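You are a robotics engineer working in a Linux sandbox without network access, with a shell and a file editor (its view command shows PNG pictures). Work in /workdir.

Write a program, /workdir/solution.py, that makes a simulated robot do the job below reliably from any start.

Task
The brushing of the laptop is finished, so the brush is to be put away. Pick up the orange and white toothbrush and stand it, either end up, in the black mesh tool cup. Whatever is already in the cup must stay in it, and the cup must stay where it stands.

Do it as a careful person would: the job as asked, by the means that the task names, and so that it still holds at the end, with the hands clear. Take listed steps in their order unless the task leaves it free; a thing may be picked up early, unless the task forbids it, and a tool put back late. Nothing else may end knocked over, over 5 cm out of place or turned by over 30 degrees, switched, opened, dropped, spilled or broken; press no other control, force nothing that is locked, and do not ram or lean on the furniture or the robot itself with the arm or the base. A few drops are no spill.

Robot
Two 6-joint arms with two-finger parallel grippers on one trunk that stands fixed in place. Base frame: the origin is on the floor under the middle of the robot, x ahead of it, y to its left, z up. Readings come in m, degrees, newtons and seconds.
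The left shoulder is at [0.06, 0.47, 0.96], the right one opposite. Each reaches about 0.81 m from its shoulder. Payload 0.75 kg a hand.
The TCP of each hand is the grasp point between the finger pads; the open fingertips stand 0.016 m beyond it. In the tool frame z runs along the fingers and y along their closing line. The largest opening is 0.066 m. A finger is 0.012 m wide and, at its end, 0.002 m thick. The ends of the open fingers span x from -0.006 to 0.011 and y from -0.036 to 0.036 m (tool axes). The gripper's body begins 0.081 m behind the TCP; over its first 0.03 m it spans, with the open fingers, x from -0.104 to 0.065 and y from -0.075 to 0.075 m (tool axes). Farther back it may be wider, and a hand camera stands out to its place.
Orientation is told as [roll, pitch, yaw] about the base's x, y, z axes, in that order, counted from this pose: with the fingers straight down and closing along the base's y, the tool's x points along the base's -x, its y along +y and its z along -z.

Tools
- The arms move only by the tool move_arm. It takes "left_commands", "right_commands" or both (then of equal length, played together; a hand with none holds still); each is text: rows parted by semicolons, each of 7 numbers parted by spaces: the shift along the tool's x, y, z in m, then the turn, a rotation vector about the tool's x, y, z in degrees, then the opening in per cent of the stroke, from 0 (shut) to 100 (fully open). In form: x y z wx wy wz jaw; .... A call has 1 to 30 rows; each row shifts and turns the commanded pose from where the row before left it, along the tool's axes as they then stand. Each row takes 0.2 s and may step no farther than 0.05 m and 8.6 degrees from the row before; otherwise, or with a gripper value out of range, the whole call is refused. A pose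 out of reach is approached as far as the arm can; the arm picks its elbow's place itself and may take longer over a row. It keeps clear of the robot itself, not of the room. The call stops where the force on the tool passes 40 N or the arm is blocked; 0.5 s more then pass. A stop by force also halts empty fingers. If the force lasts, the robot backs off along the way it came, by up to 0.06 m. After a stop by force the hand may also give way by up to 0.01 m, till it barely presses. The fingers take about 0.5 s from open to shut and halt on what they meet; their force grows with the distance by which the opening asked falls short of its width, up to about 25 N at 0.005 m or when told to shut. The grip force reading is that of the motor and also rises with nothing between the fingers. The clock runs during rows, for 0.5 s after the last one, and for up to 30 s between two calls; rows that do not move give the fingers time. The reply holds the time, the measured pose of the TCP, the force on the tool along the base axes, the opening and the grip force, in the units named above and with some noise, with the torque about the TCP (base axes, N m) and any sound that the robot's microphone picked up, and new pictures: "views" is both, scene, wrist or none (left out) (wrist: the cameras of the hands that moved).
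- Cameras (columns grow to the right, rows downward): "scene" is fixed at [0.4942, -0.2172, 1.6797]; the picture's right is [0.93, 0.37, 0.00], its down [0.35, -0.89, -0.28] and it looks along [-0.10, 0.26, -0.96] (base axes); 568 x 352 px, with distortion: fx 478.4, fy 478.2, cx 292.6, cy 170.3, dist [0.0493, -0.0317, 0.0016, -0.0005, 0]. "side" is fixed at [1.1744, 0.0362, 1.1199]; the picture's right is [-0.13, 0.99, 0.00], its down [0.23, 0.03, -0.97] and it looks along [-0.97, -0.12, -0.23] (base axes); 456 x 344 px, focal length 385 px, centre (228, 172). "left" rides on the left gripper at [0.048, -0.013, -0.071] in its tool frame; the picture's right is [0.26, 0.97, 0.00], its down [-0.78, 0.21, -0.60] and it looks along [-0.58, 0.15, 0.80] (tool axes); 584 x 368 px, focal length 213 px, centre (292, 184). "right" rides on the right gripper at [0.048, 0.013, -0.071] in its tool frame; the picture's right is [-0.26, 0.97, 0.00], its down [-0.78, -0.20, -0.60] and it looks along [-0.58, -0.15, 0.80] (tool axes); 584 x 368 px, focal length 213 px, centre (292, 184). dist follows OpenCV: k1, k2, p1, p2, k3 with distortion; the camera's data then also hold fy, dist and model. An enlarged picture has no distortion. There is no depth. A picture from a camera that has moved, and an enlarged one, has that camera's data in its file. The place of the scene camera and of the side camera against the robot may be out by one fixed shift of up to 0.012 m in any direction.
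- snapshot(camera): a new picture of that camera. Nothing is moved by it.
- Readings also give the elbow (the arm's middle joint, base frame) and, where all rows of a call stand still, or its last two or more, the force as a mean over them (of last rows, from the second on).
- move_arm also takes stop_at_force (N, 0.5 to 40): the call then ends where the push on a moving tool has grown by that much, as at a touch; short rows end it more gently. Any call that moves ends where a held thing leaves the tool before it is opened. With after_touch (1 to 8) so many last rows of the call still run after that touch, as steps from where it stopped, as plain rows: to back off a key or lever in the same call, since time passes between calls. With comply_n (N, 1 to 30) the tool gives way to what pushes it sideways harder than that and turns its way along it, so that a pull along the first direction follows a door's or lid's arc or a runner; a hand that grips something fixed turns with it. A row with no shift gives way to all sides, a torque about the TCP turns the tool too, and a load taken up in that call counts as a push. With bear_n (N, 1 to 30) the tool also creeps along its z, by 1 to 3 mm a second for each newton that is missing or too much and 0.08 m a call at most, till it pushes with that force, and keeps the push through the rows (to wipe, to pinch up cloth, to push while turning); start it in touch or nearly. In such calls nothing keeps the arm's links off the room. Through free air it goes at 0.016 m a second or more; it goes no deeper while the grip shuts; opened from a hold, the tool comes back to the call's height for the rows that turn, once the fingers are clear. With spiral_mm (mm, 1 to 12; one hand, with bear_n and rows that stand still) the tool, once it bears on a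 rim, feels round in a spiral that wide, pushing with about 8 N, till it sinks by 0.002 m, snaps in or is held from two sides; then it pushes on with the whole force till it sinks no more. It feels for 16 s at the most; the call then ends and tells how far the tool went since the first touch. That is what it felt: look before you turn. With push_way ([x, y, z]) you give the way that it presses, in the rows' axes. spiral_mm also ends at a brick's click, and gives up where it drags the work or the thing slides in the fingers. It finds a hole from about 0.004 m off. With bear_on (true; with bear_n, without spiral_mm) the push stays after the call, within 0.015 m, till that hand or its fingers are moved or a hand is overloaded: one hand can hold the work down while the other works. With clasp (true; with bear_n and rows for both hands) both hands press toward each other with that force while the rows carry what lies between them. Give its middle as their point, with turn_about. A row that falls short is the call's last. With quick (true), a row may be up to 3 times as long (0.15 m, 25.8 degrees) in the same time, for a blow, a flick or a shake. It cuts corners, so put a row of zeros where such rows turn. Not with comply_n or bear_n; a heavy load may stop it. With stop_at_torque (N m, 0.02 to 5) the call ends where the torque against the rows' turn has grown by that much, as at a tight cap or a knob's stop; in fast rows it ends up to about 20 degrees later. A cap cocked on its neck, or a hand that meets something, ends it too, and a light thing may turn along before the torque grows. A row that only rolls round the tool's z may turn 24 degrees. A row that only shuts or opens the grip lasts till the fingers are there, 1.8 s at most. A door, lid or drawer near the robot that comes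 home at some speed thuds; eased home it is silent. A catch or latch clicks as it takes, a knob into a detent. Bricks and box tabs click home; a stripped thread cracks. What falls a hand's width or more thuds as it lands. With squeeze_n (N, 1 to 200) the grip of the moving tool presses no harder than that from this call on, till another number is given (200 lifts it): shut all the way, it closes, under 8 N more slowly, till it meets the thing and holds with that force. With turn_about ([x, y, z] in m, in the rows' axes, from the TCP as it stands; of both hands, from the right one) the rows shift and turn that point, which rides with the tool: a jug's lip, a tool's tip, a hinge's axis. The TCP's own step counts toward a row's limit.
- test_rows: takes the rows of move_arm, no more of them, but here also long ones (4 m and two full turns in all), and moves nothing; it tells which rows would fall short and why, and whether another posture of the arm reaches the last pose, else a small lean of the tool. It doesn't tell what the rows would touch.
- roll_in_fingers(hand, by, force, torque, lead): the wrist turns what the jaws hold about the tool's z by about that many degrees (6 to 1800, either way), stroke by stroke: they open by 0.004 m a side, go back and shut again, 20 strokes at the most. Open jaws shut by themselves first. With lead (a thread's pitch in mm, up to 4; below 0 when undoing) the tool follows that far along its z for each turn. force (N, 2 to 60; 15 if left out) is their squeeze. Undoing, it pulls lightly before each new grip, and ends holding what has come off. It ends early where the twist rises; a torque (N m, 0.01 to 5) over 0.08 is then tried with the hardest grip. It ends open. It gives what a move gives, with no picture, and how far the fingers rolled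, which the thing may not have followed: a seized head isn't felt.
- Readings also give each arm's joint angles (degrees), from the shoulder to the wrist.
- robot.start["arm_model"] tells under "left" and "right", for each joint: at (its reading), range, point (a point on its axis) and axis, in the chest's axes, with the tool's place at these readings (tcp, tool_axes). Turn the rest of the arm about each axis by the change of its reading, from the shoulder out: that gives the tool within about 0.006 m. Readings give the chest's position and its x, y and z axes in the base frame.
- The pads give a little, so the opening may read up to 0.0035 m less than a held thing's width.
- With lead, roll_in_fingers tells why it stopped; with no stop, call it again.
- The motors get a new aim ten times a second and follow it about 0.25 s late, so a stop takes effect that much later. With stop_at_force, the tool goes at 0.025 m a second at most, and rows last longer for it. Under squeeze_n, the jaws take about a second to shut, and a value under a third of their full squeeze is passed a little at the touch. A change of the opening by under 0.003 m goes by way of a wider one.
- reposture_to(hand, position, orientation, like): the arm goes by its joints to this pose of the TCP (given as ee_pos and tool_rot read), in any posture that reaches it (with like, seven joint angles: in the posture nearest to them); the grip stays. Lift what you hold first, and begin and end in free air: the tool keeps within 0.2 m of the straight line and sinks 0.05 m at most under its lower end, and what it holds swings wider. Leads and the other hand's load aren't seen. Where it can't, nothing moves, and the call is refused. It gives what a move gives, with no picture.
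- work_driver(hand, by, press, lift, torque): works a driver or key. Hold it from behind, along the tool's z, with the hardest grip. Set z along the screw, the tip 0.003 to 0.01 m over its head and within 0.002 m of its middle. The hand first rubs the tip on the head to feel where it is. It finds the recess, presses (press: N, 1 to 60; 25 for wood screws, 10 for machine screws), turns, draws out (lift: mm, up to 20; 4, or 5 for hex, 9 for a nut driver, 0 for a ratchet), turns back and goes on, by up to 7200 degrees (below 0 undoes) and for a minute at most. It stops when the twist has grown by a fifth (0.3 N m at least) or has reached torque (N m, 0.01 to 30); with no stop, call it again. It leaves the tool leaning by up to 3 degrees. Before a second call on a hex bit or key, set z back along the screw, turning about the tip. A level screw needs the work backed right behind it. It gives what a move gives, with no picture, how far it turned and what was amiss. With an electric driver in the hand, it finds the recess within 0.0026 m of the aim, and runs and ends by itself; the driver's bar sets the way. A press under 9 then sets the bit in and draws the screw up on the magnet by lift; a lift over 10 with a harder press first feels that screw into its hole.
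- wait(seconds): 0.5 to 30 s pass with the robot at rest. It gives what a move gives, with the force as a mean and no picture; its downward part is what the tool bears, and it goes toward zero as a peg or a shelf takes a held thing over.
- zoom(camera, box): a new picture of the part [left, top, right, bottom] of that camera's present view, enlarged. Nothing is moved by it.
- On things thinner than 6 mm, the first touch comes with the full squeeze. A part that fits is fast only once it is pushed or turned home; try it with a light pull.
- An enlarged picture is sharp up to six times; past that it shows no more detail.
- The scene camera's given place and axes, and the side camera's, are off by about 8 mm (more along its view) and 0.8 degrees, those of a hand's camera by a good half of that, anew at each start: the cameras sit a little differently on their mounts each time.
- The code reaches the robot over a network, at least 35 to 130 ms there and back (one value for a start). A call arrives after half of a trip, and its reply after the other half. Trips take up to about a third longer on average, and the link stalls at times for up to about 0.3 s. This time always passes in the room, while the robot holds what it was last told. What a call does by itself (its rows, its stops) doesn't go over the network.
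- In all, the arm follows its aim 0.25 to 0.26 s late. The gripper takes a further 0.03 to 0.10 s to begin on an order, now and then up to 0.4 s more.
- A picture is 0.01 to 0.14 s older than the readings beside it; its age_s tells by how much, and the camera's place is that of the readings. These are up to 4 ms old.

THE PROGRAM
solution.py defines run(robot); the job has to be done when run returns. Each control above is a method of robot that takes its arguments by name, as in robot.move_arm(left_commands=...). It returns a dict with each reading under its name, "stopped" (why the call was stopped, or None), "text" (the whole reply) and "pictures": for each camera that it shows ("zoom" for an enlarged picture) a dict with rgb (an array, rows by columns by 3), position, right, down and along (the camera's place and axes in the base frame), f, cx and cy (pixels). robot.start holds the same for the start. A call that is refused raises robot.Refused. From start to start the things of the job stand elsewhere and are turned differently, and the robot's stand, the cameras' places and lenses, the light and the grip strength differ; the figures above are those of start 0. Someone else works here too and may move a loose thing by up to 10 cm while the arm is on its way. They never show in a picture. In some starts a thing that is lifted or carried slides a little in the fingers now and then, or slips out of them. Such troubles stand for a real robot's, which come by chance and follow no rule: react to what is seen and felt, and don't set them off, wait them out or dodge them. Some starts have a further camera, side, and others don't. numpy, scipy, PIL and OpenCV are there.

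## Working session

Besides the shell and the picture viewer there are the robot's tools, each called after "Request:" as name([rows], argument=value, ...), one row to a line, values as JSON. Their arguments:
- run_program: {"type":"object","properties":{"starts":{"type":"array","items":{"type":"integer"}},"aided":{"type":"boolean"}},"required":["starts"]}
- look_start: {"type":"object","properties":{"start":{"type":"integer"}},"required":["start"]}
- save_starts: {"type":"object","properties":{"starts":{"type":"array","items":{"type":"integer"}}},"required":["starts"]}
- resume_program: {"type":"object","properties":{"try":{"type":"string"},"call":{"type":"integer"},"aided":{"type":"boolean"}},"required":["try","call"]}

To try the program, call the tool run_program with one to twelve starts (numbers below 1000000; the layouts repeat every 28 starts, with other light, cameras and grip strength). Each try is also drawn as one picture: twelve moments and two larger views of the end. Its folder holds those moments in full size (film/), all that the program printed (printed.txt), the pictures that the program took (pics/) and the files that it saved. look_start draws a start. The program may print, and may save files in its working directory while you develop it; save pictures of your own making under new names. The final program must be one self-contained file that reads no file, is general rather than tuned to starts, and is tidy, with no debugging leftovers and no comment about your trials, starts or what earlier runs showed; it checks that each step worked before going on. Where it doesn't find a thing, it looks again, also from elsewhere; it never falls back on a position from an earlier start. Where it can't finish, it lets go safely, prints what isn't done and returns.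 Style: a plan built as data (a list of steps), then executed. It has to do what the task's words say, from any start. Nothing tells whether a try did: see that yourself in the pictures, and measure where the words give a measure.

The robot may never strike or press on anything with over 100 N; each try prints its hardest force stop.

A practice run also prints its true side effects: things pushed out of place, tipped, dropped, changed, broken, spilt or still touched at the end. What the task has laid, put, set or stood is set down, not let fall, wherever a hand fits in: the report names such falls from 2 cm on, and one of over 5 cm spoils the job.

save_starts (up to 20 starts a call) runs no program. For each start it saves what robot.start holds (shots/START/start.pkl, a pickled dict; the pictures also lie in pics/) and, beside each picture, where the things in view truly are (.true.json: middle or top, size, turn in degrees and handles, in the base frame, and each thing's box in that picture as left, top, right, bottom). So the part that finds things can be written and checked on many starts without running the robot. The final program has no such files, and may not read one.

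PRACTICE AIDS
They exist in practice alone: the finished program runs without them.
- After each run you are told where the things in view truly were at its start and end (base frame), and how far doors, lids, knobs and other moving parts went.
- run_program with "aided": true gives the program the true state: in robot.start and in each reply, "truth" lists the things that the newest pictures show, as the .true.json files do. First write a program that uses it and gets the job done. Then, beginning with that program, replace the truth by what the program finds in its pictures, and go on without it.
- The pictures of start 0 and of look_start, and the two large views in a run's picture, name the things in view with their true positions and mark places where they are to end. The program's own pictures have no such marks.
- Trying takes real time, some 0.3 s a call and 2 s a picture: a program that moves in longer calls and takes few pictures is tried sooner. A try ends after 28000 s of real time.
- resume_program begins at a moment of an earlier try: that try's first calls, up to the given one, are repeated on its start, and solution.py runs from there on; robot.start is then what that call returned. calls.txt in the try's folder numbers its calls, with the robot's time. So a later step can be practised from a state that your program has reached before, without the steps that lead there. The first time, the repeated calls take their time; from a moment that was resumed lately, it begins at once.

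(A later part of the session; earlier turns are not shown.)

```bash
cd /workdir; sed -n 1,540p dev/main.py
```

```text
"""Stand the orange and white toothbrush in the black mesh tool cup.

The brush is pinched near one end with the fingers slanting along it, turned long end
down, aimed at a free part of the cup with the scene camera and lowered until it rests.
The steps are listed in PLAN at the end of the file. Lengths are in m, angles in degrees.
"""
from collections import namedtuple

import cv2
import numpy as np
from scipy.spatial.transform import Rotation

UP = np.array([0.0, 0.0, 1.0])
FINGERS_DOWN = np.diag([-1.0, 1.0, -1.0])

# The work place.
TABLE = 0.77
WORK_AREA, WORK_RADIUS = np.array([0.6, 0.0, TABLE]), 0.36
LOW_CLUTTER, TALL_CLUTTER = 0.025, 0.2       # the laptop's base; its screen and what stands as far back
TALL_FROM_EDGE = 0.225
CUP_RADIUS, CUP_HEIGHT = 0.044, 0.101
STICK_RADIUS = 0.007

# The brush, as stations along it from the handle's end to the head.
BRUSH_LENGTH, HANDLE_LENGTH, BRUSH_REST = 0.19, 0.105, 0.007
STATIONS = np.arange(0.005, 0.186, 0.005)
BEND = np.interp(STATIONS, [0.1, 0.12, 0.135, 0.157, 0.163], [0, -0.0045, -0.0075, -0.008, -0.001])
HALF_WIDTH = np.interp(STATIONS, [0, 0.015, 0.1, 0.13, 0.157, 0.163],
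                       [0.004, 0.006, 0.006, 0.0035, 0.003, 0.007])

# The gripper, in its tool frame.
STROKE = 0.066
PINCH = np.array([0.004, 0.0, 0.009])
FINGER_OUTLINE = np.array([[0.0098, 0.0115, 0], [0.0073, 0, 0.016], [-0.0023, 0, 0.016], [-0.0052, 0, 0]])

# The arm.
LONGEST_REACH = 0.598                   # from the shoulder to the wrist
FRICTION_LAG = np.array([0, 1.1, 0, 0.5, 0, 0, 0])      # how far each joint trails its command

# How the job is done.
GRIP_FROM_END = 0.045
LOOKS_AT_BRUSH = (0.13, 0.07, 0.04)     # distances back along the fingers
CLEAR, HOVER = CUP_HEIGHT + 0.085, CUP_HEIGHT + 0.065       # heights of the brush's tip over the table
OVER_RIM, UNDER_RIM = CUP_HEIGHT + 0.04, CUP_HEIGHT - 0.01
ENTRY_OFFSET, LEAN = 0.01, 13.0
CREEP_STEP, TOUCH_FORCE = 0.003, 2.5
MOST_SETBACKS = 8

Pose = namedtuple('Pose', 'p R')
Grip = namedtuple('Grip', 'arm station head_down slant roll jaw')
Step = namedtuple('Step', 'name action retry')


class Setback(Exception):
    """A step's check failed."""


# ---------------------------------------------------------------- geometry

def norm(v):
    return np.linalg.norm(v, axis=-1)


def unit(v):
    return v / np.maximum(norm(v), 1e-9)[..., None]


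def dot(a, b):
    return (a * b).sum(-1)


def heading(angle):
    a = np.radians(angle)
    return np.stack([np.cos(a), np.sin(a), 0 * a], -1)


def level(xy):
    return np.concatenate([xy[..., :2], 0 * xy[..., :1]], -1)


def turn(axis, angle):
    return Rotation.from_rotvec(axis * np.asarray(angle)[..., None], degrees=True).as_matrix()


def angle_between(Ra, Rb):
    return np.degrees(np.arccos(np.clip(((Ra * Rb).sum((-1, -2)) - 1) / 2, -1, 1)))


def frame(z, toward):
    """Axes with the given z, and x as near to `toward` as can be."""
    y = unit(np.cross(z, toward))
    return np.stack([np.cross(y, z), y, z], -1)


def placed(pose, points):
    """Tool points in the base frame, for one pose or many."""
    return pose.p[..., None, :] + points @ np.swapaxes(pose.R, -1, -2)


def stand_off(pose, back):
    """A pose drawn back along the fingers, and a little more along the table."""
    z = pose.R[..., 2]
    return Pose(pose.p - back * (z + 0.17 * unit(level(z))), pose.R)


def segment_distance(points, a, b):
    t = np.clip(dot(points - a, b - a) / dot(b - a, b - a), 0, 1)
    return norm(points - a - t[..., None] * (b - a))


def prism_distance(outside, above):
    """Signed distance to an upright prism, from those to its side and its top."""
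    return np.hypot(np.maximum(outside, 0), np.maximum(above, 0)) + np.minimum(np.maximum(outside, above), 0)


def ramp(value, zero, one):
    return np.clip((value - zero) / (one - zero), 0, 1)


def span(half, step):
    return np.arange(-round(half / step), round(half / step) + 1) * step


def grid(*axes):
    return np.stack(np.meshgrid(*axes, indexing='ij'), -1).reshape(-1, len(axes)).astype(float)


def search(score, seeds, steps):
    """The best of the seeds, refined in shrinking steps, and its score."""
    values = np.concatenate([score(part) for part in np.array_split(seeds, len(seeds) // 4000 + 1)])
    best = seeds[values.argmax()]
    for shrink in (0.5, 0.5, 0.25, 0.25):
        near = best + shrink * grid(*[(-step, 0, step) for step in steps])
        values = score(near)
        best = near[values.argmax()]
    return best, values.max()


def spine(middle, axis, face):
    """The brush's centre line; its axis points to the head, its bristles along `face`."""
    along = (STATIONS - BRUSH_LENGTH / 2)[:, None] * axis[..., None, :]
    return middle[..., None, :] + along + BEND[:, None] * face[..., None, :]


def lying(brush):
    """Centre line of a brush on the table, given as x, y, yaw and roll."""
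    axis, roll = heading(brush[..., 2]), np.radians(brush[..., 3:])
    face = np.cross(UP, axis) * np.cos(roll) - UP * np.abs(np.sin(roll))
    return spine(level(brush) + (TABLE + BRUSH_REST) * UP, axis, face)


def upright(tip, top, facing, head_down):
    """Centre line of a brush whose lower end is at `tip` and that passes through `top`."""
    axis = unit(top - tip)
    middle = tip + axis * BRUSH_LENGTH / 2
    return spine(middle, -axis if head_down else axis, frame(axis, heading(facing))[..., 0])


def hand_points(jaw, side):
    """Points on the surface of a gripper and its camera; the first four are the fingertips."""
    gap, both = STROKE * jaw / 200, (-1, 1)
    fingers = [(x, s * (gap + thickness), z)
               for z, back, front, thickness in ((0.016, -0.003, 0.008, 0.002), (0, -0.006, 0.011, 0.012),
                                                 (-0.015, -0.014, 0.018, 0.019), (-0.03, -0.022, 0.026, 0.026),
                                                 (-0.05, -0.031, 0.033, 0.031))
               for s in both for x in (back, front)]
    body = [(s * (0.032 - 0.15 * abs(y)), y, z)
            for y in np.linspace(-0.077, 0.077, 9) for s in (-1, 0, 1) for z in (-0.07, -0.097)]
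    camera = [(x, side * y, z) for x, z in ((0.06, -0.075), (0.047, -0.063)) for y in (0.003, 0.023)]
    motor = [(x, y, z) for x, z in ((-0.065, -0.08), (-0.1, -0.079), (-0.118, -0.1), (-0.075, -0.128))
             for y in (-0.028, 0, 0.028)]
    wrist = [(0.03 * a, 0.03 * b, z) for z in (-0.13, -0.17, -0.21) for a in both for b in both]
    return np.array(fingers + body + camera + motor + wrist)


# ---------------------------------------------------------------- seeing

class View:
    """A picture with its camera, and maps (0 to 1) of its colours against the table's wood."""

    def __init__(self, picture, spot, shift=0.0):
        self.picture, self.spot = picture, spot
        self.eye = np.array(picture['position'], float) + shift
        self.axes = np.array([picture['right'], picture['down'], picture['along']], float)
        rgb = cv2.GaussianBlur(picture['rgb'].astype(np.float32), (0, 0), 0.7) + 8
        around = self.sample(rgb, level(spot) + grid(span(0.12, 0.004), span(0.12, 0.004), [TABLE]))
        around = around[around[:, 0] > 0] if around.any() else rgb.reshape(-1, 3)
        wood = np.median(around[around[:, 0] >= np.percentile(around[:, 0], 60)], axis=0)
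        r, g, b = np.moveaxis(rgb / wood, -1, 0)
        warm, lit = (r - b) / (r + b), ramp(r, 0.35, 0.55)
        grey = ramp(warm, -0.03, -0.08)
        self.light = np.log(r + g)
        self.dark = ramp(g, 0.75, 0.3)
        self.table = ramp(g, 0.55, 0.7) * (1 - grey) * ramp(warm, 0.25, 0.15)
        self.orange = np.maximum(ramp(warm, 0.27, 0.42) * lit, ramp(r - b, 0.25, 0.42)) * ramp(g / r, 0.4, 0.5)
        self.pale = grey * ramp(rgb[..., 2] / wood[0], 0.33, 0.48)
        self.white = grey * ramp(r, 0.6, 0.75)
        self.vivid = np.maximum(ramp(g / r, 0.5, 0.4) * lit, ramp(g / r, 1.4, 1.8))

    def pixels(self, points):
        camera = self.picture
        d = (points - self.eye) @ self.axes.T
        depth = np.maximum(d[..., 2], 1e-3)
        x, y = d[..., 0] / depth, d[..., 1] / depth
        if 'dist' in camera:
            k1, k2, p1, p2, k3 = camera['dist']
            r2 = np.minimum(x * x + y * y, 1)
            gain = 1 + r2 * (k1 + r2 * (k2 + r2 * k3))
            x, y = (x * gain + 2 * p1 * x * y + p2 * (r2 + 2 * x * x),
                    y * gain + 2 * p2 * x * y + p1 * (r2 + 2 * y * y))
        return np.stack([camera['cx'] + camera['f'] * x, camera['cy'] + camera.get('fy', camera['f']) * y], -1)

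    def scale(self, points):
        """Pixels to the metre at these points."""
        return self.picture['f'] / np.maximum((points - self.eye) @ self.axes[2], 1e-3)

    @staticmethod
    def at(image, pixels):
        flat = pixels.astype(np.float32).reshape(-1, 2)
        rows = np.pad(flat, ((0, -len(flat) % 1024), (0, 0))).reshape(-1, 1024, 2)
        values = cv2.remap(image.astype(np.float32), rows, None, cv2.INTER_LINEAR)
        return values.reshape(-1, *image.shape[2:])[:len(flat)].reshape(pixels.shape[:-1] + image.shape[2:])

    def sample(self, image, points):
        return self.at(image, self.pixels(points))

    def paint(self, image, a, b, width, value):
        ends = [tuple(self.pixels(p).astype(int).tolist()) for p in (a, b)]
        cv2.line(image, *ends, value, int(np.clip(width * self.scale(b), 1, 500)))

    def ignore(self, sticks):
        """Take the cup's tools out of the pale map; white in front of them stays."""
        for foot, top in sticks:
            self.paint(self.pale, foot, top, 0.016, 0)
        self.pale = np.maximum(self.pale, self.white)
        return self

    def off_brush(self):
        """Map of the distance to the nearest patch in the brush's colours, up to a finger's width."""
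        scale, solid = self.scale(self.spot), np.uint8(self.orange + self.pale > 0.5)
        for operation, size in ((cv2.MORPH_CLOSE, 0.004), (cv2.MORPH_OPEN, 0.003)):
            solid = cv2.morphologyEx(solid, operation, np.ones((int(size * scale) | 1,) * 2))
        return np.minimum(cv2.distanceTransform(1 - solid, cv2.DIST_L2, 5) / scale, 0.015)


def brush_match(view, lines):
    """How well each centre line has the brush's colours on it, and none beside or beyond it.

    The second result is the length of the line that the picture shows.
    """
    u, scale = view.pixels(lines), view.scale(lines)[..., None]
    along = unit(u[:, -1] - u[:, 0])[:, None]
    across, width = along[..., ::-1] * [1, -1] * scale, HALF_WIDTH[:, None]
    colours = np.dstack([view.orange, view.pale])
    wanted, unwanted = np.where(STATIONS[:, None] < HANDLE_LENGTH, [1, 0.6], [0.7, 1]), np.array([1, 0.8])
    inside = sum(view.at(colours, u + across * width * k) for k in (-0.6, 0, 0.6)) / 3
    beside = sum(view.at(colours, u + across * (width + 0.003) * k) for k in (-1, 1)) / 2
    match = dot(inside, wanted) - beside @ unwanted
    for end, way in ((0, -1), (-1, 1)):
        beyond = u[:, [end]] + way * along * scale[:, [end]] * np.array([[0.007], [0.009], [0.012]])
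        match[:, end] -= (view.at(colours, beyond) @ unwanted).sum(-1)
    shown = view.at(np.ones_like(view.pale), u) * (np.abs(dot(np.gradient(u, axis=1), along)) + 0.1)
    return dot(match, shown) / (shown.sum(-1) + 1e-6), shown.sum(-1) / view.scale(view.spot)


def fit_brush(view, lines, seeds, steps, firmness=0.0, free_end=None):
    """The values whose line covers the most of the brush, and its match.

    `firmness` draws the values to zero; the station `free_end` must itself lie on the brush.
    """
    astray = None if free_end is None else 15 * view.off_brush()

    def score(x):
        line = lines(x)
        match, length = brush_match(view, line)
        total = 10 * (match - 0.25) * length - dot(firmness * x, x)
        return total if astray is None else total - view.sample(astray, line[:, free_end])

    best, _ = search(score, seeds, steps)
    match, length = brush_match(view, lines(best[None]))
    return best, match[0] * min(1, length[0] / 0.02)


def find_lying_brush(view, centre, radius):
    """The brush on the table as (x, y, yaw, roll), and its match. Orange bars give the places to try."""
    side, near, yaws = span(radius, 0.003), span(0.054, 0.003), np.arange(0.0, 180, 6)
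    spots = level(centre) + grid(side, side, [TABLE + BRUSH_REST])
    orange = view.sample(view.orange, spots).reshape(len(side), -1)
    along, across = (grid(near, near, [0]) @ heading(yaws + angle).T for angle in (0, 90))

    def stripe(offset):
        masks = (abs(along) < 0.05) & (abs(across - offset) < 0.006)
        return np.array([cv2.filter2D(orange, -1, (m / m.sum()).reshape(len(near), -1)).ravel() for m in masks.T])

    bars = stripe(0) - np.maximum(stripe(-0.018), stripe(0.018))
    found = []
    for _ in range(6):
        way, spot = np.unravel_index(bars.argmax(), bars.shape)
        bars[:, norm(spots - spots[spot]) < 0.06] = -1
        slide, aside, yaw, flip, roll = grid(span(0.09, 0.006), span(0.006, 0.003), yaws[way] + span(6, 3),
                                             [0, 180], [0, 90, 180]).T
        middles = spots[spot] + slide[:, None] * heading(yaw) + aside[:, None] * heading(yaw + 90)
        brush, match = fit_brush(view, lying, np.c_[middles[:, :2], yaw + flip, roll], [0.004, 0.004, 2, 60])
        line = lying(brush)
        shown = view.sample(np.ones_like(view.pale), line).mean()
        found.append((brush, match * shown * (view.sample(view.orange, line).mean() > 0.03)))
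    return max(found, key=lambda f: f[1])


def track_lying_brush(view, brush, pivot, radius):
    """Find a known brush again from a hand, which may be pitched a little about `pivot`."""
    along, across = heading(brush[2]), heading(brush[2] + 90)

    def moved(x):
        shift = x[..., :1] * along + x[..., 1:2] * across
        return brush + np.concatenate([shift[..., :2], x[..., 2:3], 0 * x[..., :1]], -1)

    def lines(x):
        return pivot + (lying(moved(x)) - pivot) @ turn(across, x[:, 3])

    seeds = grid(span(radius, 0.005), span(radius, 0.003), span(9, 3), span(4, 4))
    best, match = fit_brush(view, lines, seeds, [0.005, 0.002, 2, 3], np.array([0.12 / radius ** 2, 0, 0, 0.001]))
    return moved(best), match


def find_held_brush(view, pinch, tip, head_down):
    """Where the pinch and the lower tip of a hanging brush are seen, and the match."""
    def ends(x):
        top = pinch + level(x[..., 2:4])
        return top + unit(tip + level(x) - top) * norm(tip - pinch), top

    def lines(x):
        return upright(*ends(x), x[:, 4], head_down)

    seeds = grid(*[span(0.06, 0.006)] * 2, *[span(0.024, 0.008)] * 2, [0, 90, 180, 270])
    best, match = fit_brush(view, lines, seeds, [0.005] * 4 + [60], np.array([8, 8, 60, 60, 0]), -int(head_down))
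    seen_tip, seen_pinch = ends(best)
    return seen_pinch, seen_tip, match


def match_standing_brush(view, cup):
    """How well the picture shows a brush that stands on the cup's floor and leans in its mouth."""
    seeds = grid(span(0.036, 0.009), span(0.036, 0.009), np.arange(0, 360, 5), [0.026, 0.037], [0, 90, 180, 270])
    found = []
    for head_down in (False, True):
        def lines(x):
            foot = level(x) * np.minimum(1, 0.038 / (norm(x[:, :2]) + 1e-9))[:, None]
            mouth = heading(x[:, 2]) * np.minimum(x[:, 3:4], 0.04) + CUP_HEIGHT * UP
            return upright(cup + foot, cup + mouth, x[:, 4], head_down)

        best, match = fit_brush(view, lines, seeds, [0.006, 0.006, 4, 0.006, 60])
        found.append(match * (view.sample(view.orange, lines(best[None])).mean() > 0.05))
    return max(found)


def find_cup(view, centre, radius):
    """The middle of the cup's foot, from its dark rim and base against the table, and the match."""
    ring = heading(np.arange(0.0, 360, 10))

    def score(xy):
        circles = level(xy)[:, None, None] + (TABLE + np.array([0.003, CUP_HEIGHT - 0.002]))[:, None, None] * UP
        inner = view.sample(view.dark, circles + (CUP_RADIUS - 0.002) * ring)
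        return 2 * (inner * view.sample(view.table, circles + (CUP_RADIUS + 0.003) * ring)).mean((1, 2))

    xy, match = search(score, centre[:2] + grid(span(radius, 0.003), span(radius, 0.003)), [0.002, 0.002])
    return level(xy) + TABLE * UP, match


def find_contents(view, cup):
    """The tools that lean in the cup, each as its foot and its top."""
    shown = np.maximum(view.pale, view.vivid)
    at_rim, across = grid(np.arange(0, 360, 4), np.arange(120, 241, 6)).T
    feet = cup + 0.035 * heading(at_rim + across)
    rises = cup + 0.037 * heading(at_rim) + CUP_HEIGHT * UP - feet
    handles = feet[:, None] + np.linspace(0.55, 1.05, 12)[:, None] * rises[:, None]
    sticks = []
    for _ in range(4):
        match = view.sample(cv2.GaussianBlur(shown, (0, 0), 0.003 * view.scale(cup)), handles).mean(-1)
        if match.max() < 0.25:
            break
        foot, rise = feet[match.argmax()], rises[match.argmax()]
        lengths = np.arange(1, 1.35, 0.02)
        length = lengths[view.sample(shown, foot + lengths[:, None] * rise) > 0.3].max(initial=1)
        sticks.append((foot, foot + (length + 0.07) * rise))
        view.paint(shown, *sticks[-1], 0.022, 0)
    return sticks


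def find_mount_error(view, pose, opening):
    """How far a hand camera sits from its given place (tool axes), told by the fingertips."""
    outline = FINGER_OUTLINE + [0, opening / 2, 0]

    def score(shift):
        total = -300 * dot(shift, shift)
        for side in (-1, 1):
            u = view.pixels(placed(pose, outline * [1, side, 1] - shift[:, None]))
            edges = np.diff(u, axis=1)[:, :, None]
            on = u[:, :-1, None] + edges * np.linspace(0.05, 0.95, 8)[:, None]
            out = unit(edges)[..., ::-1] * [-1.5, 1.5] * side
            contrast = view.at(view.light, on + out) - view.at(view.light, on - out)
            total = total + np.clip(contrast, -0.3, 1).mean((1, 2)) / 2
        return total

    return search(score, grid(*[span(0.012, 0.0012)] * 3), [0.001] * 3)


class Room:
    """What stands on the table, as the scene camera shows it."""
    CELL = 0.003

    def __init__(self):
        self.cup, self.sticks = None, []
        self.shift = np.zeros(3)        # from where the arm reads a place to where this camera sees it
        self.free = []                  # (height, map of the distance to things of that height)

    def map_clutter(self, view, brush):
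        """Distance from each place to the nearest thing on the table but the brush and the cup."""
        side = span(WORK_RADIUS, self.CELL)
        spots = (WORK_AREA + grid(side, side, [0])).reshape(len(side), len(side), 3)
        wood = view.table.copy()
        view.paint(wood, *lying(brush)[[0, -1]], 0.03, 1)
        view.paint(wood, self.cup, self.cup + CUP_HEIGHT * UP, 2 * CUP_RADIUS + 0.014, 1)
        for foot, top in self.sticks:
            view.paint(wood, foot, top, 0.03, 1)
        bare = cv2.morphologyEx(np.uint8(view.sample(view.table, spots) > 0.5), cv2.MORPH_OPEN, np.ones((5, 5)))
        count, labels, stats, _ = cv2.connectedComponentsWithStats(bare)
        if count > 1:
            front_edge = spots[labels == 1 + stats[1:, cv2.CC_STAT_AREA].argmax(), 0].min()
            covered = (spots[..., 0] > front_edge + 0.01) & (view.sample(1 - wood, spots) > 0.8)
            clutter = cv2.morphologyEx(np.uint8(covered), cv2.MORPH_OPEN, np.ones((3, 3)))
            tall = clutter * np.uint8(spots[..., 0] > front_edge + TALL_FROM_EDGE)
            self.free = [(height, self.CELL * (cv2.distanceTransform(1 - mask, cv2.DIST_L2, 5)
                                               - cv2.distanceTransform(mask, cv2.DIST_L2, 5)))
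                         for height, mask in ((LOW_CLUTTER, clutter), (TALL_CLUTTER, tall)) if mask.any()]

    def gap_to_contents(self, points):
        gaps = [segment_distance(points + self.shift, *stick) - STICK_RADIUS for stick in self.sticks]
        return np.min(gaps + [np.ones(points.shape[:-1])], axis=0)

    def gap_to_wall(self, points):
        """Room between points and the cup's thin wall, from inside or outside."""
        d = points + self.shift - self.cup
        return prism_distance(np.abs(norm(d[..., :2]) - CUP_RADIUS), d[..., 2] - CUP_HEIGHT)

    def gap(self, points):
        """Room between points and anything that stands on the table."""
        seen = points + self.shift
        above, gaps = seen[..., 2] - TABLE, [self.gap_to_contents(points)]
        cells = np.rint((seen - WORK_AREA + WORK_RADIUS)[..., :2] / self.CELL).astype(int)
        for height, free in self.free:
            x, y = np.moveaxis(np.clip(cells, 0, len(free) - 1), -1, 0)
            gaps.append(prism_distance(free[x, y], above - height))
        if self.cup is not None:
            gaps.append(prism_distance(norm((seen - self.cup)[..., :2]) - CUP_RADIUS, above - CUP_HEIGHT))
        return np.min(gaps, axis=0)

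    def in_cup(self, way, height):
        """A point over the cup's floor, where the arm reads it."""
        return self.cup - self.shift + way + height * UP

    def free_way(self):
        """The level direction in which a brush has the most room to go down and to lean."""
        ways = heading(np.arange(0.0, 360, 5))[:, None]
        heights = np.linspace(0, 0.14, 15)[:, None]
        gaps = [self.gap_to_contents(self.in_cup(ways * out, heights))
                for out in (ENTRY_OFFSET + 0.005, heights * 0.35)]
        room = np.minimum(np.concatenate(gaps, -1), 0.03)
        return ways[np.argmax(room.min(-1) + room.mean(-1) - 1e-4 * ways[:, 0, 0]), 0]


# ---------------------------------------------------------------- moving

class Arm:
    """One arm's kinematics and motions. Rows are reckoned from the measured pose."""

    def __init__(self, job, name):
        start = job.robot.start
        model, chest = start['arm_model'][name], np.array(start['chest position'])
        self.job, self.name, self.jaw = job, name, 100
        self.points, self.axes, self.at = np.array(model['point']) + chest, np.array(model['axis']), model['at']
        self.home = Pose(np.array(model['tcp']) + chest, np.array(model['tool_axes']).T)
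        self.shoulder, elbow, wrist = self.points[[1, 3, 5]]
        self.upper, self.fore, self.hand = norm(elbow - self.shoulder), norm(wrist - elbow), norm(self.home.p - wrist)
        self.side = np.sign(self.axes[0][2])
        self.raised = np.degrees(np.arccos((elbow - self.shoulder)[2] / self.upper)) - self.at[1]
        self.mount_error, self.mount_match = np.zeros(3), 0.3
        self.lag = np.zeros(7)
        self.drag = 4.0     # the upward force that friction alone shows while the tool sinks

    def reading(self, key):
        return self.job.readings[f'{self.name}_{key}']

    def pose(self):
        turned = Rotation.from_euler('xyz', self.reading('tool_rot'), degrees=True).as_matrix()
        return Pose(np.array(self.reading('ee_pos')), turned @ FINGERS_DOWN)

    def pinching(self):
        return self.jaw == 0 and 0.0012 < self.reading('grip_width') < 0.022

    def forward(self, joints):
        p, R = self.home
        for i in (6, 5, 4, 3, 1, 0):
            T = turn(self.axes[i], joints[:, i] - self.at[i])
            p, R = self.points[i] + (T @ (p - self.points[i])[..., None])[..., 0], T @ R
        return Pose(p, R)

    def inverse(self, pose):
        """Joint angles with the elbow up; a wrist out of reach is drawn in."""
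        y, z = pose.R[..., 1], pose.R[..., 2]
        wrist = pose.p - self.hand * z - self.shoulder
        azimuth = np.degrees(np.arctan2(wrist[..., 1], wrist[..., 0]))
        slope, d = np.arccos(wrist[..., 2] / norm(wrist)), np.minimum(norm(wrist), LONGEST_REACH)
        upper = slope - np.arccos(np.clip((self.upper ** 2 + d * d - self.fore ** 2) / (2 * self.upper * d), -1, 1))
        fore = slope + np.arccos(np.clip((self.fore ** 2 + d * d - self.upper ** 2) / (2 * self.fore * d), -1, 1))
        forearm = heading(azimuth) * np.sin(fore)[..., None] + UP * np.cos(fore)[..., None]
        hinge, bend = heading(azimuth + 90), unit(np.cross(forearm, z))
        twist = np.arctan2(dot(z, hinge), dot(z, np.cross(hinge, forearm)))
        pitch = np.arccos(np.clip(dot(forearm, z), -1, 1))
        roll = np.arctan2(dot(np.cross(bend, y), z), dot(bend, y))
        lift = np.degrees(upper) - self.raised
        return np.stack([self.side * azimuth, lift, 0 * lift, np.degrees(fore) - lift, self.side * np.degrees(twist),
                         np.degrees(pitch), self.side * np.degrees(roll)], -1)

    def ease(self, pose):
        """How far a pose is inside the arm's limits, as a length."""
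        q = self.inverse(pose)
        reach = norm(pose.p - self.hand * pose.R[..., 2] - self.shoulder)
        spare = np.minimum.reduce([69 - q[..., 1], q[..., 5] - 10, 168 - abs(q[..., 4]), 165 - abs(q[..., 6])])
        return np.minimum(LONGEST_REACH + 0.003 - reach, 0.003 * spare)

    def links(self, pose):
        """Points along the forearm and the upper arm."""
        q = self.inverse(pose)
        slope = np.radians(q[..., 1:2] + self.raised)
        elbow = self.shoulder + self.upper * (heading(self.side * q[..., 0]) * np.sin(slope) + UP * np.cos(slope))
        t = np.linspace(0, 1, 8)[:, None]
        return np.concatenate([elbow[..., None, :] + t * (end - elbow)[..., None, :]
                               for end in (pose.p - self.hand * pose.R[..., 2], self.shoulder)], -2)

    def arc(self, start, end):
```

```bash
cd /workdir; sed -n 540,1047p dev/main.py
```

```text
    def arc(self, start, end):
        """Poses from start to end with the joints turning evenly, a row apart."""
        a, b = self.inverse(start), self.inverse(end)
        p, R = self.forward(np.linspace(a, b, 21))
        rows = 20 * max(norm(np.diff(p, axis=0)).max() / 0.025, angle_between(R[:-1], R[1:]).max() / 7)
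        return self.forward(np.linspace(a, b, int(rows) + 2))

    def lead(self, path):
        """The commands for a path: each joint is led by its lag, taken up anew where it turns back."""
        joints = self.inverse(path)
        commands = [joints[0] + self.lag]
        for before, after in zip(joints, joints[1:]):
            lag = np.clip(self.lag + 5 * (after - before), -FRICTION_LAG, FRICTION_LAG)
            if abs(lag - self.lag).max() > 0.5:
                commands.append(before + lag)
            commands.append(after + lag)
            self.lag = lag
        return self.forward(np.array(commands))

    def follow(self, path, jaws=None):
        """Command a path, by its steps from row to row; return the last reply."""
        p, R = path
        shifts = (np.diff(p, axis=0)[:, None] @ R[:-1])[:, 0]
        turns = Rotation.from_matrix(np.swapaxes(R[:-1], 1, 2) @ R[1:]).as_rotvec(degrees=True)
        table = np.c_[shifts, turns, np.full(len(shifts), self.jaw) if jaws is None else jaws]
        rows = [' '.join(f'{value:.5f}' for value in row) for row in table]
        held = self.pinching()
        for first in range(0, len(rows), 30):
            reply = self.job.call('move_arm', **{f'{self.name}_commands': '; '.join(rows[first:first + 30])})
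            if held and not self.pinching():
                raise Setback('the brush has left the fingers')
            if reply['stopped'] and jaws is None:
                raise Setback(reply['stopped'])
        return reply

    def line(self, goal, step=0.015):
        p, R = self.pose()
        change = Rotation.from_matrix(R.T @ goal.R).as_rotvec(degrees=True)
        t = np.linspace(0, 1, int(max(norm(goal.p - p) / step, norm(change) / 5)) + 2)
        self.follow(self.lead(Pose(p + t[:, None] * (goal.p - p), R @ turn(change, t))))

    def shift(self, by, step=0.015):
        p, R = self.pose()
        self.line(Pose(p + by, R), step)

    def ease_off(self, by):
        """Take back a push: the command moves, and friction holds the tool where it is."""
        p, R = self.pose()
        self.follow(Pose(np.array([p, p + by]), np.array([R, R])))

    def settle(self, point, goal, tolerance):
        """Bring a point of the tool over its goal, against the joints' friction."""
        for _ in range(3):
            miss = level(goal - placed(self.pose(), point[None])[0])
            if norm(miss) < tolerance:
                break
            self.shift(miss)

    def set_jaw(self, jaw):
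        """Open or shut the fingers gently, with the tool at rest."""
        jaws = np.r_[np.linspace(self.jaw, jaw, 4)[1:], jaw]
        self.jaw = jaw
        for _ in range(3):
            p, R = self.pose()
            if not self.follow(Pose(np.array([p] * 5), np.array([R] * 5)), jaws)['stopped']:
                return
            jaws[:] = jaw
        raise Setback('the fingers were stopped')

    def creep(self, point, goal, beyond):
        """Lower a point of the tool till it rests on something; return its height over the goal there."""
        stalls, here = 0, placed(self.pose(), point[None])[0]
        while stalls < 8:
            if here[2] < goal[2] - beyond:
                raise Setback('nothing was touched on the way down')
            self.shift(0.4 * level(goal - here) * (stalls == 0) - CREEP_STEP * UP)
            before, here = here, placed(self.pose(), point[None])[0]
            push = self.reading('ft_force')[2]
            stalls = stalls + 1 if before[2] - here[2] < 0.4 * CREEP_STEP else 0
            if stalls == 0 and push > 1.5:
                self.drag += 0.4 * (push - self.drag)
            elif stalls >= 2 and push > self.drag + TOUCH_FORCE:
                break
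        self.ease_off(stalls * CREEP_STEP * UP)
        return here[2] - goal[2]

    def calibrate(self, picture):
        error, match = find_mount_error(View(picture, WORK_AREA), self.pose(), self.reading('grip_width'))
        if match > self.mount_match:
            self.mount_error, self.mount_match = error, match

    def look(self, spot):
        picture = self.job.call('snapshot', camera=self.name)['pictures'][self.name]
        if self.mount_match < 0.55:
            self.calibrate(picture)
        return View(picture, spot, self.pose().R @ self.mount_error)


# ---------------------------------------------------------------- the job

class Job:
    """What is known so far, and the actions of the plan's steps."""

    def __init__(self, robot):
        self.robot, self.readings = robot, robot.start
        self.scene = View(robot.start['pictures']['scene'], WORK_AREA)
        self.arms = [Arm(self, name) for name in ('left', 'right')]
        for arm in self.arms:
            arm.calibrate(robot.start['pictures'][arm.name])
        self.room = Room()
        self.brush = self.brush_in_scene = None     # as the arm reads it, and as the scene camera does
        self.grip = self.picked_at = None
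        self.tip = self.posture = self.way = None   # the held brush's tip (tool frame), its turn and lean
        self.stirred = self.done = False            # stirred: the cup's contents may have shifted

    def call(self, tool, **arguments):
        reply = getattr(self.robot, tool)(**arguments)
        if 'left_ee_pos' in reply:
            self.readings = reply
        return reply

    def holding(self):
        return self.grip is not None and self.grip.arm.pinching()

    # Looking.

    def overview(self):
        return View(self.call('snapshot', camera='scene')['pictures']['scene'], WORK_AREA)

    def close_up(self, spot, radius):
        size = np.array(self.scene.picture['rgb'].shape[1::-1])
        half = np.minimum(radius * self.scene.scale(spot), size / 2 - 1)
        middle = np.clip(self.scene.pixels(spot), half, size - half)
        box = [int(edge) for edge in (*(middle - half), *(middle + half))]
        return View(self.call('zoom', camera='scene', box=box)['pictures']['zoom'], spot)

    def other_views(self):
        """Enlarged parts of the scene, views from each hand in turn, then the whole scene again."""
        for spot in WORK_AREA + grid([-0.05, 0.15], [0, -0.2, 0.2], [0]):
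            yield self.close_up(spot, 0.17)
        for arm in self.arms:
            outward = heading(30 * arm.side)
            R = turn(np.cross(outward, UP), 25) @ turn(UP, 30 * arm.side) @ FINGERS_DOWN
            self.travel(arm, Pose(np.array([0.43, -0.14 * arm.side, 1.02]), R))
            view = arm.look(WORK_AREA)
            self.park(arm, 0.42)
            yield view
        yield self.overview()

    def spot_cup(self, view):
        cup, match = find_cup(view, WORK_AREA, WORK_RADIUS)
        if match > 0.3:
            view = self.close_up(cup + 0.07 * UP, 0.11)
            cup, match = find_cup(view, cup, 0.045)
        if match > 0.5:
            self.room.cup, self.room.sticks, self.stirred = cup, find_contents(view, cup), False
        return match > 0.5

    def spot_brush(self, view):
        brush, match = find_lying_brush(view, WORK_AREA, WORK_RADIUS)
        if match < 0.1:
            return False
        middle = level(brush) + TABLE * UP
        seen, seen_match = find_lying_brush(self.close_up(middle, 0.15), middle, 0.15)
        self.brush_in_scene = seen if seen_match > 0.35 else None
        self.brush = brush if self.brush_in_scene is None else seen - np.r_[self.room.shift, 0]
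        return max(match, seen_match) > 0.35

    def brush_stands(self):
        spot = self.room.cup + 0.07 * UP
        view = self.close_up(spot, 0.16).ignore(self.room.sticks)
        standing = match_standing_brush(view, self.room.cup)
        return standing > 0.3 and find_lying_brush(view, spot, 0.2)[1] < max(standing, 0.6)

    def cup_in_place(self, view=None):
        view = view or self.close_up(self.room.cup + 0.05 * UP, 0.13)
        cup, match = find_cup(view, self.room.cup, 0.05)
        return match > 0.4 and norm(cup - self.room.cup) < 0.008

    # Going from place to place.

    def travel(self, arm, goal):
        """Swing to a pose, rising at the start and the end as far as keeps the hand and brush clear."""
        body = hand_points(arm.jaw, arm.side)
        if arm.pinching():
            body = np.r_[body, np.linspace(PINCH - 0.05 * unit(self.tip - PINCH), self.tip, 12)]
        start, routes = arm.pose(), []
        for early, late in grid([0, 0.05, 0.1, 0.15, 0.2, 0.25], [0, 0.05, 0.1]):
            stops = [start] + [Pose(p + rise * UP, R) for (p, R), rise in ((start, early), (goal, late)) if rise]
            arcs = [arm.arc(a, b) for a, b in zip(stops, stops[1:] + [goal])]
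            path = Pose(*[np.concatenate([arcs[0][k][:1]] + [arc[k][1:] for arc in arcs]) for k in (0, 1)])
            points = placed(path, body)
            gaps = np.minimum(self.room.gap(points), points[..., 2] - TABLE).min(-1)
            routes.append(((np.maximum(0.04 - gaps, 0) ** 2).sum() + 0.002 * (early + late), path))
        arm.follow(arm.lead(min(routes, key=lambda route: route[0])[1]))

    def park(self, arm, out=0.33):
        goal = Pose(np.array([0.28, -out * arm.side, 1.08]), FINGERS_DOWN)
        p, R = arm.pose()
        if p[2] < TABLE + 0.2:
            arm.shift(-0.09 * R[:, 2] + 0.025 * UP, 0.01)
        if norm(p - goal.p) > 0.04:
            self.travel(arm, goal)

    def lay_back(self):
        arm, (p, R) = self.grip.arm, self.picked_at
        self.lift()
        self.travel(arm, Pose(p + 0.07 * UP, R))
        arm.line(Pose(p + 0.02 * UP, R), 0.008)
        arm.creep(np.zeros(3), p, 0.02)
        arm.set_jaw(self.grip.jaw)

    # Choosing poses.

    def grip_poses(self, station, head_down, slant, roll, jaw):
        """Poses that pinch the lying brush at a station, with the lower fingertip on the table."""
        line = lying(self.brush)
        along = unit(level(line[station + 2] - line[station - 2]) + level(line[-1] - line[0]) * 0.1)
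        along = along if head_down else -along
        down = turn(along, roll) @ -UP
        slant = np.radians(slant)[..., None]
        R = frame(along * np.sin(slant) + down * np.cos(slant), down)
        p = line[station] - R @ PINCH
        lowest = placed(Pose(p, R), hand_points(jaw, 1)[:4])[..., 2].min(-1)
        return Pose(p + (TABLE - lowest)[..., None] * UP, R)

    def choose_grip(self):
        slant, roll = grid(np.arange(30, 56, 5), span(40, 5)).T
        options = []
        for arm in self.arms:
            for head_down in (True, False):
                for from_end in (0.03, 0.04, 0.045, 0.055, 0.065)[not head_down:]:
                    at = from_end if head_down else BRUSH_LENGTH - from_end
                    station = int(np.abs(STATIONS - at).argmin())
                    for jaw in (55, 40):
                        poses = self.grip_poses(station, head_down, slant, roll, jaw)
                        stages = [stand_off(poses, back) for back in (0, 0.02) + LOOKS_AT_BRUSH]
                        points = [placed(stage, hand_points(jaw, arm.side)) for stage in stages]
                        margin = np.min([arm.ease(stage) for stage in stages]
                                        + [self.room.gap(part).min(-1) for part in points]
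                                        + [points[0][:, 16:, 2].min(-1) - TABLE], axis=0)
                        merit = (np.minimum(margin, 0.015) + 0.1 * np.minimum(margin, 0.03) + 0.0003 * jaw
                                 - 0.000016 * roll ** 2 - 0.0001 * abs(slant - 45) - 0.15 * abs(from_end - GRIP_FROM_END)
                                 - 0.15 * max(from_end - GRIP_FROM_END, 0))
                        best = np.argmax(merit - (margin < 0))
                        options.append((margin[best] > -0.002, merit[best],
                                        Grip(arm, station, head_down, slant[best], roll[best], jaw)))
        possible, _, self.grip = max(options, key=lambda option: option[:2])
        if not possible:
            raise Setback('no hand can get at the brush')

    def hanging(self, axes, spins):
        """Turns of the tool that hang the brush along these upward axes, spun about them."""
        in_tool = frame(unit(PINCH - self.tip), np.array([0.0, 0.0, 1.0]))
        return frame(axes, heading(spins)) @ in_tool.T

    def mouth(self, height):
        """The place for the brush's tip on its way into the cup."""
        return self.room.in_cup(ENTRY_OFFSET * self.way, height)

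    def tip_place(self):
        return placed(self.grip.arm.pose(), self.tip[None])[0]

    def tip_miss(self):
        return level(self.mouth(0) - self.tip_place())

    def tip_at(self, place, R):
        return Pose(place - R @ self.tip, R)

    def margin(self, pose):
        """The least of the room that the hand, the hanging brush and the joints have at a pose."""
        arm = self.grip.arm
        shaft = placed(pose, np.linspace(self.tip, PINCH, 15))
        return np.minimum.reduce([arm.ease(pose), self.room.gap(placed(pose, hand_points(15, arm.side))).min(-1),
                                  self.room.gap_to_wall(shaft).min(-1), self.room.gap_to_contents(shaft).min(-1)])

    def sight(self, pose):
        """How clear of the hand and arm the scene camera's view of the brush's lower half is."""
        arm, eye = self.grip.arm, self.scene.eye - self.room.shift
        hand, links = placed(pose, hand_points(15, arm.side)), arm.links(pose)
        gaps = []
        for part in (self.tip, 0.7 * self.tip + 0.3 * PINCH):
            spot = placed(pose, part[None])
            gaps += [segment_distance(hand, spot, eye).min(-1) - 0.014,
                     segment_distance(links, spot, eye).min(-1) - 0.05]
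        return np.min(gaps, axis=0)

    def choose_posture(self):
        """Choose the tool's turn for entering the cup; return a place from which the tip can be seen."""
        self.way = self.room.free_way()
        final = unit(UP + np.tan(np.radians(LEAN)) * self.way)
        x, y, spins = grid(span(0.36, 0.12), span(0.36, 0.12), np.arange(0, 360, 10)).T
        axes = unit(final + np.c_[x, y, 0 * x])
        R = self.hanging(axes, spins)
        entry = [self.tip_at(self.mouth(h), R) for h in (HOVER, OVER_RIM, UNDER_RIM)]
        margin = np.min([self.margin(pose) for pose in entry], axis=0)
        merit = np.minimum(margin, 0.012) * 3 + 0.1 * margin - 0.04 * norm(axes - final) - (margin < 0.002)
        near = np.argsort(-merit)[:200]
        R, merit, options = R[near], merit[near], []
        for aside in grid(span(0.12, 0.06), span(0.12, 0.06), [0]):
            place = self.mouth(HOVER) + aside
            pose = self.tip_at(place, R)
            total = (merit + np.minimum(self.sight(pose), 0.021) - 0.015 * aside.any() - 0.03 * norm(aside)
                     - (self.margin(pose) < 0.002))
            options.append((total.max(), R[total.argmax()], place))
        total, self.posture, place = max(options, key=lambda option: option[0])
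        if total < -0.5:
            raise Setback('the brush cannot be turned upright in this grip')
        return place

    def resting_posture(self):
        """The turn of the tool, near its present one, in which the brush leans toward the free side."""
        lean, spins = grid([LEAN - 6, LEAN, LEAN + 4], np.arange(0, 360, 5)).T
        R = self.hanging(unit(UP + np.tan(np.radians(lean))[:, None] * self.way), spins)
        margin = np.min([self.margin(self.tip_at(place, R))
                         for place in (self.mouth(OVER_RIM), self.mouth(UNDER_RIM), self.room.in_cup(0, 0.01))], axis=0)
        merit = np.minimum(margin, 0.015) - 0.0002 * angle_between(R, self.posture) - 0.0008 * abs(lean - LEAN)
        return R[merit.argmax()]

    def sight_tip(self):
        """Correct the tip's place in the hand from the scene camera; tell whether it was seen."""
        pose = self.grip.arm.pose()
        pinch, tip = placed(pose, np.array([PINCH, self.tip])) + self.room.shift
        view = self.close_up((tip + pinch + self.room.cup + CUP_HEIGHT * UP) / 3, 0.14).ignore(self.room.sticks)
        if not self.cup_in_place(view):
            raise Setback('the cup is no longer where it was')
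        if self.sight(pose) < -0.005:
            return False
        seen_pinch, seen_tip, match = find_held_brush(view, pinch, tip, self.grip.head_down)
        if match < 0.35:
            return False
        self.room.shift = self.room.shift + seen_pinch - pinch
        self.tip = PINCH + pose.R.T @ (seen_tip - seen_pinch)
        return True

    def bring_tip(self, place):
        self.grip.arm.line(self.tip_at(place, self.posture), 0.008)
        self.grip.arm.settle(self.tip, place, 0.004)

    def home_in(self):
        for _ in range(3):
            self.bring_tip(self.mouth(OVER_RIM))
            if not self.sight_tip() or norm(self.tip_miss()) < 0.007:
                break
        if norm(self.tip_miss()) > 0.015:
            raise Setback('the tip is not over the free part of the cup')

    # The steps.

    def clear_view(self):
        if self.holding():
            self.lay_back()
        for arm in self.arms:
            self.park(arm)

    def survey(self):
        view = self.overview()
        if not (self.spot_cup(view) or any(map(self.spot_cup, self.other_views()))):
            raise Setback('the cup is not to be seen')
        if self.picked_at is not None and self.brush_stands():
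            self.done = True
            return
        if not (self.spot_brush(view) or any(map(self.spot_brush, self.other_views()))):
            raise Setback('the brush is not to be seen')
        self.room.map_clutter(view, self.brush + np.r_[self.room.shift, 0])

    def approach(self):
        self.choose_grip()
        self.grip.arm.jaw = self.grip.jaw
        self.travel(self.grip.arm, stand_off(self.grip_poses(*self.grip[1:]), LOOKS_AT_BRUSH[0]))

    def centre(self):
        arm = self.grip.arm
        for number, back in enumerate(LOOKS_AT_BRUSH):
            goal = self.grip_poses(*self.grip[1:])
            if number:
                arm.line(stand_off(goal, back), 0.01)
            self.brush, match = track_lying_brush(arm.look(goal.p), self.brush, arm.pose().p, 0.02 if number else 0.04)
            if match < 0.35:
                raise Setback('the brush is no longer where it was')
            if self.brush_in_scene is not None:
                self.room.shift = (lying(self.brush_in_scene) - lying(self.brush))[self.grip.station]
            if number == 0 and not self.cup_in_place():
                raise Setback('the cup is no longer where it was')
            if norm(self.room.shift) > 0.045:
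                self.room.shift = np.zeros(3)
                raise Setback('the brush has been moved')

    def pinch(self):
        arm, (p, R) = self.grip.arm, self.grip_poses(*self.grip[1:])
        arm.line(Pose(p + 0.022 * UP, R), 0.008)
        arm.settle(PINCH, p + R @ PINCH, 0.003)
        if arm.creep(PINCH, p + R @ PINCH, 0.025) > 0.015:
            raise Setback('the fingers met something above the table')
        if abs(self.grip.roll) > 5:
            arm.set_jaw(28)
            arm.creep(PINCH, p + R @ PINCH, 0.03)
        arm.ease_off(-0.003 * R[:, 2])
        arm.set_jaw(0)
        if not arm.pinching():
            raise Setback('the fingers have shut on nothing')
        self.picked_at, line = arm.pose(), lying(self.brush)
        held = line[norm(level(line - placed(self.picked_at, PINCH[None]))).argmin()]
        rest = line[-1 if self.grip.head_down else 0] - held
        self.tip = PINCH + self.picked_at.R.T @ (rest + 0.005 * unit(rest))

    def lift(self):
        """Raise the brush straight up, till it is well over the cup and its contents."""
        for _ in range(4):
            missing = TABLE + CLEAR - self.tip_place()[2]
            if missing < 0.01:
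                return
            self.grip.arm.shift(missing * UP, 0.012)
        raise Setback('the hand does not rise far enough')

    def watch_cup(self):
        """See that the cup is as it was; else draw the hand aside and find it anew."""
        if not self.stirred and self.cup_in_place():
            return
        arm, (p, R) = self.grip.arm, self.grip.arm.pose()
        for aside in (0.16, 0.26):
            self.travel(arm, Pose(np.array([p[0], self.room.cup[1] - aside * arm.side, p[2]]), R))
            if self.spot_cup(self.overview()):
                return
        raise Setback('the cup is not to be seen')

    def carry(self):
        for _ in range(4):
            place, expected = self.choose_posture(), self.tip
            self.travel(self.grip.arm, self.tip_at(place, self.posture))
            if (self.sight_tip() and self.sight(self.grip.arm.pose()) > 0 and norm(self.tip - expected) < 0.025
                    and self.margin(self.tip_at(self.mouth(OVER_RIM), self.posture)) > 0.004):
                return
        raise Setback('the tip of the brush is not to be seen')

    def aim(self):
        self.grip.arm.shift(self.tip_miss())
        self.home_in()

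    def lean(self):
        self.posture = self.resting_posture()
        self.home_in()

    def enter(self):
        self.stirred = True
        self.bring_tip(self.mouth(UNDER_RIM))
        self.sight_tip()
        if norm(level(self.tip_place() - self.room.in_cup(0, 0))) > CUP_RADIUS - 0.008:
            raise Setback('the tip has not gone into the cup')

    def set_down(self):
        foot = self.room.in_cup(0, 0.003)
        self.bring_tip(foot + 0.03 * UP)
        if self.grip.arm.creep(self.tip, foot, 0.035) > 0.045:
            raise Setback('the brush has caught on something above the floor of the cup')

    def release(self):
        self.grip.arm.set_jaw(50)
        self.grip.arm.shift(0.01 * UP, 0.005)
        self.park(self.grip.arm)

    def confirm(self):
        self.done = self.brush_stands()
        if not self.done:
            raise Setback('the brush is not seen to stand in the cup')


# Each step checks its own outcome. If that fails with the brush still in hand, the plan goes on
# from the step named last; otherwise it begins anew.
PLAN = [
    Step('clear the view', Job.clear_view, 'clear the view'),
    Step('find the cup and the brush', Job.survey, 'clear the view'),
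    Step('reach for the brush', Job.approach, 'clear the view'),
    Step('centre the fingers on it', Job.centre, 'clear the view'),
    Step('pinch it', Job.pinch, 'clear the view'),
    Step('lift it', Job.lift, 'clear the view'),
    Step('see where the cup is', Job.watch_cup, 'lift it'),
    Step('turn the brush upright', Job.carry, 'lift it'),
    Step('aim its tip', Job.aim, 'lift it'),
    Step('lean it toward the free side', Job.lean, 'lift it'),
    Step('guide the tip into the cup', Job.enter, 'lift it'),
    Step('set it on the floor of the cup', Job.set_down, 'lift it'),
    Step('let go and draw back', Job.release, 'clear the view'),
    Step('see that it stands', Job.confirm, 'clear the view'),
]


def run(robot):
    job, names = Job(robot), [step.name for step in PLAN]
    index, setbacks = 0, []
    while not job.done and len(setbacks) < MOST_SETBACKS:
        step = PLAN[index]
        try:
            step.action(job)
            index += 1
        except (Setback, robot.Refused) as trouble:
            print(f'Could not {step.name}: {trouble}.')
            setbacks.append(step.name)
            regrip = not job.holding() or setbacks.count(step.name) % 3 == 0
            index = 0 if regrip else names.index(step.retry)
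    if job.done:
        print('The toothbrush stands in the cup.')
        return
    try:
        job.clear_view()
    except (Setback, robot.Refused) as trouble:
        print(f'Could not put the brush down and draw back: {trouble}.')
    print('Not done: the toothbrush was not seen to stand in the cup.')
```

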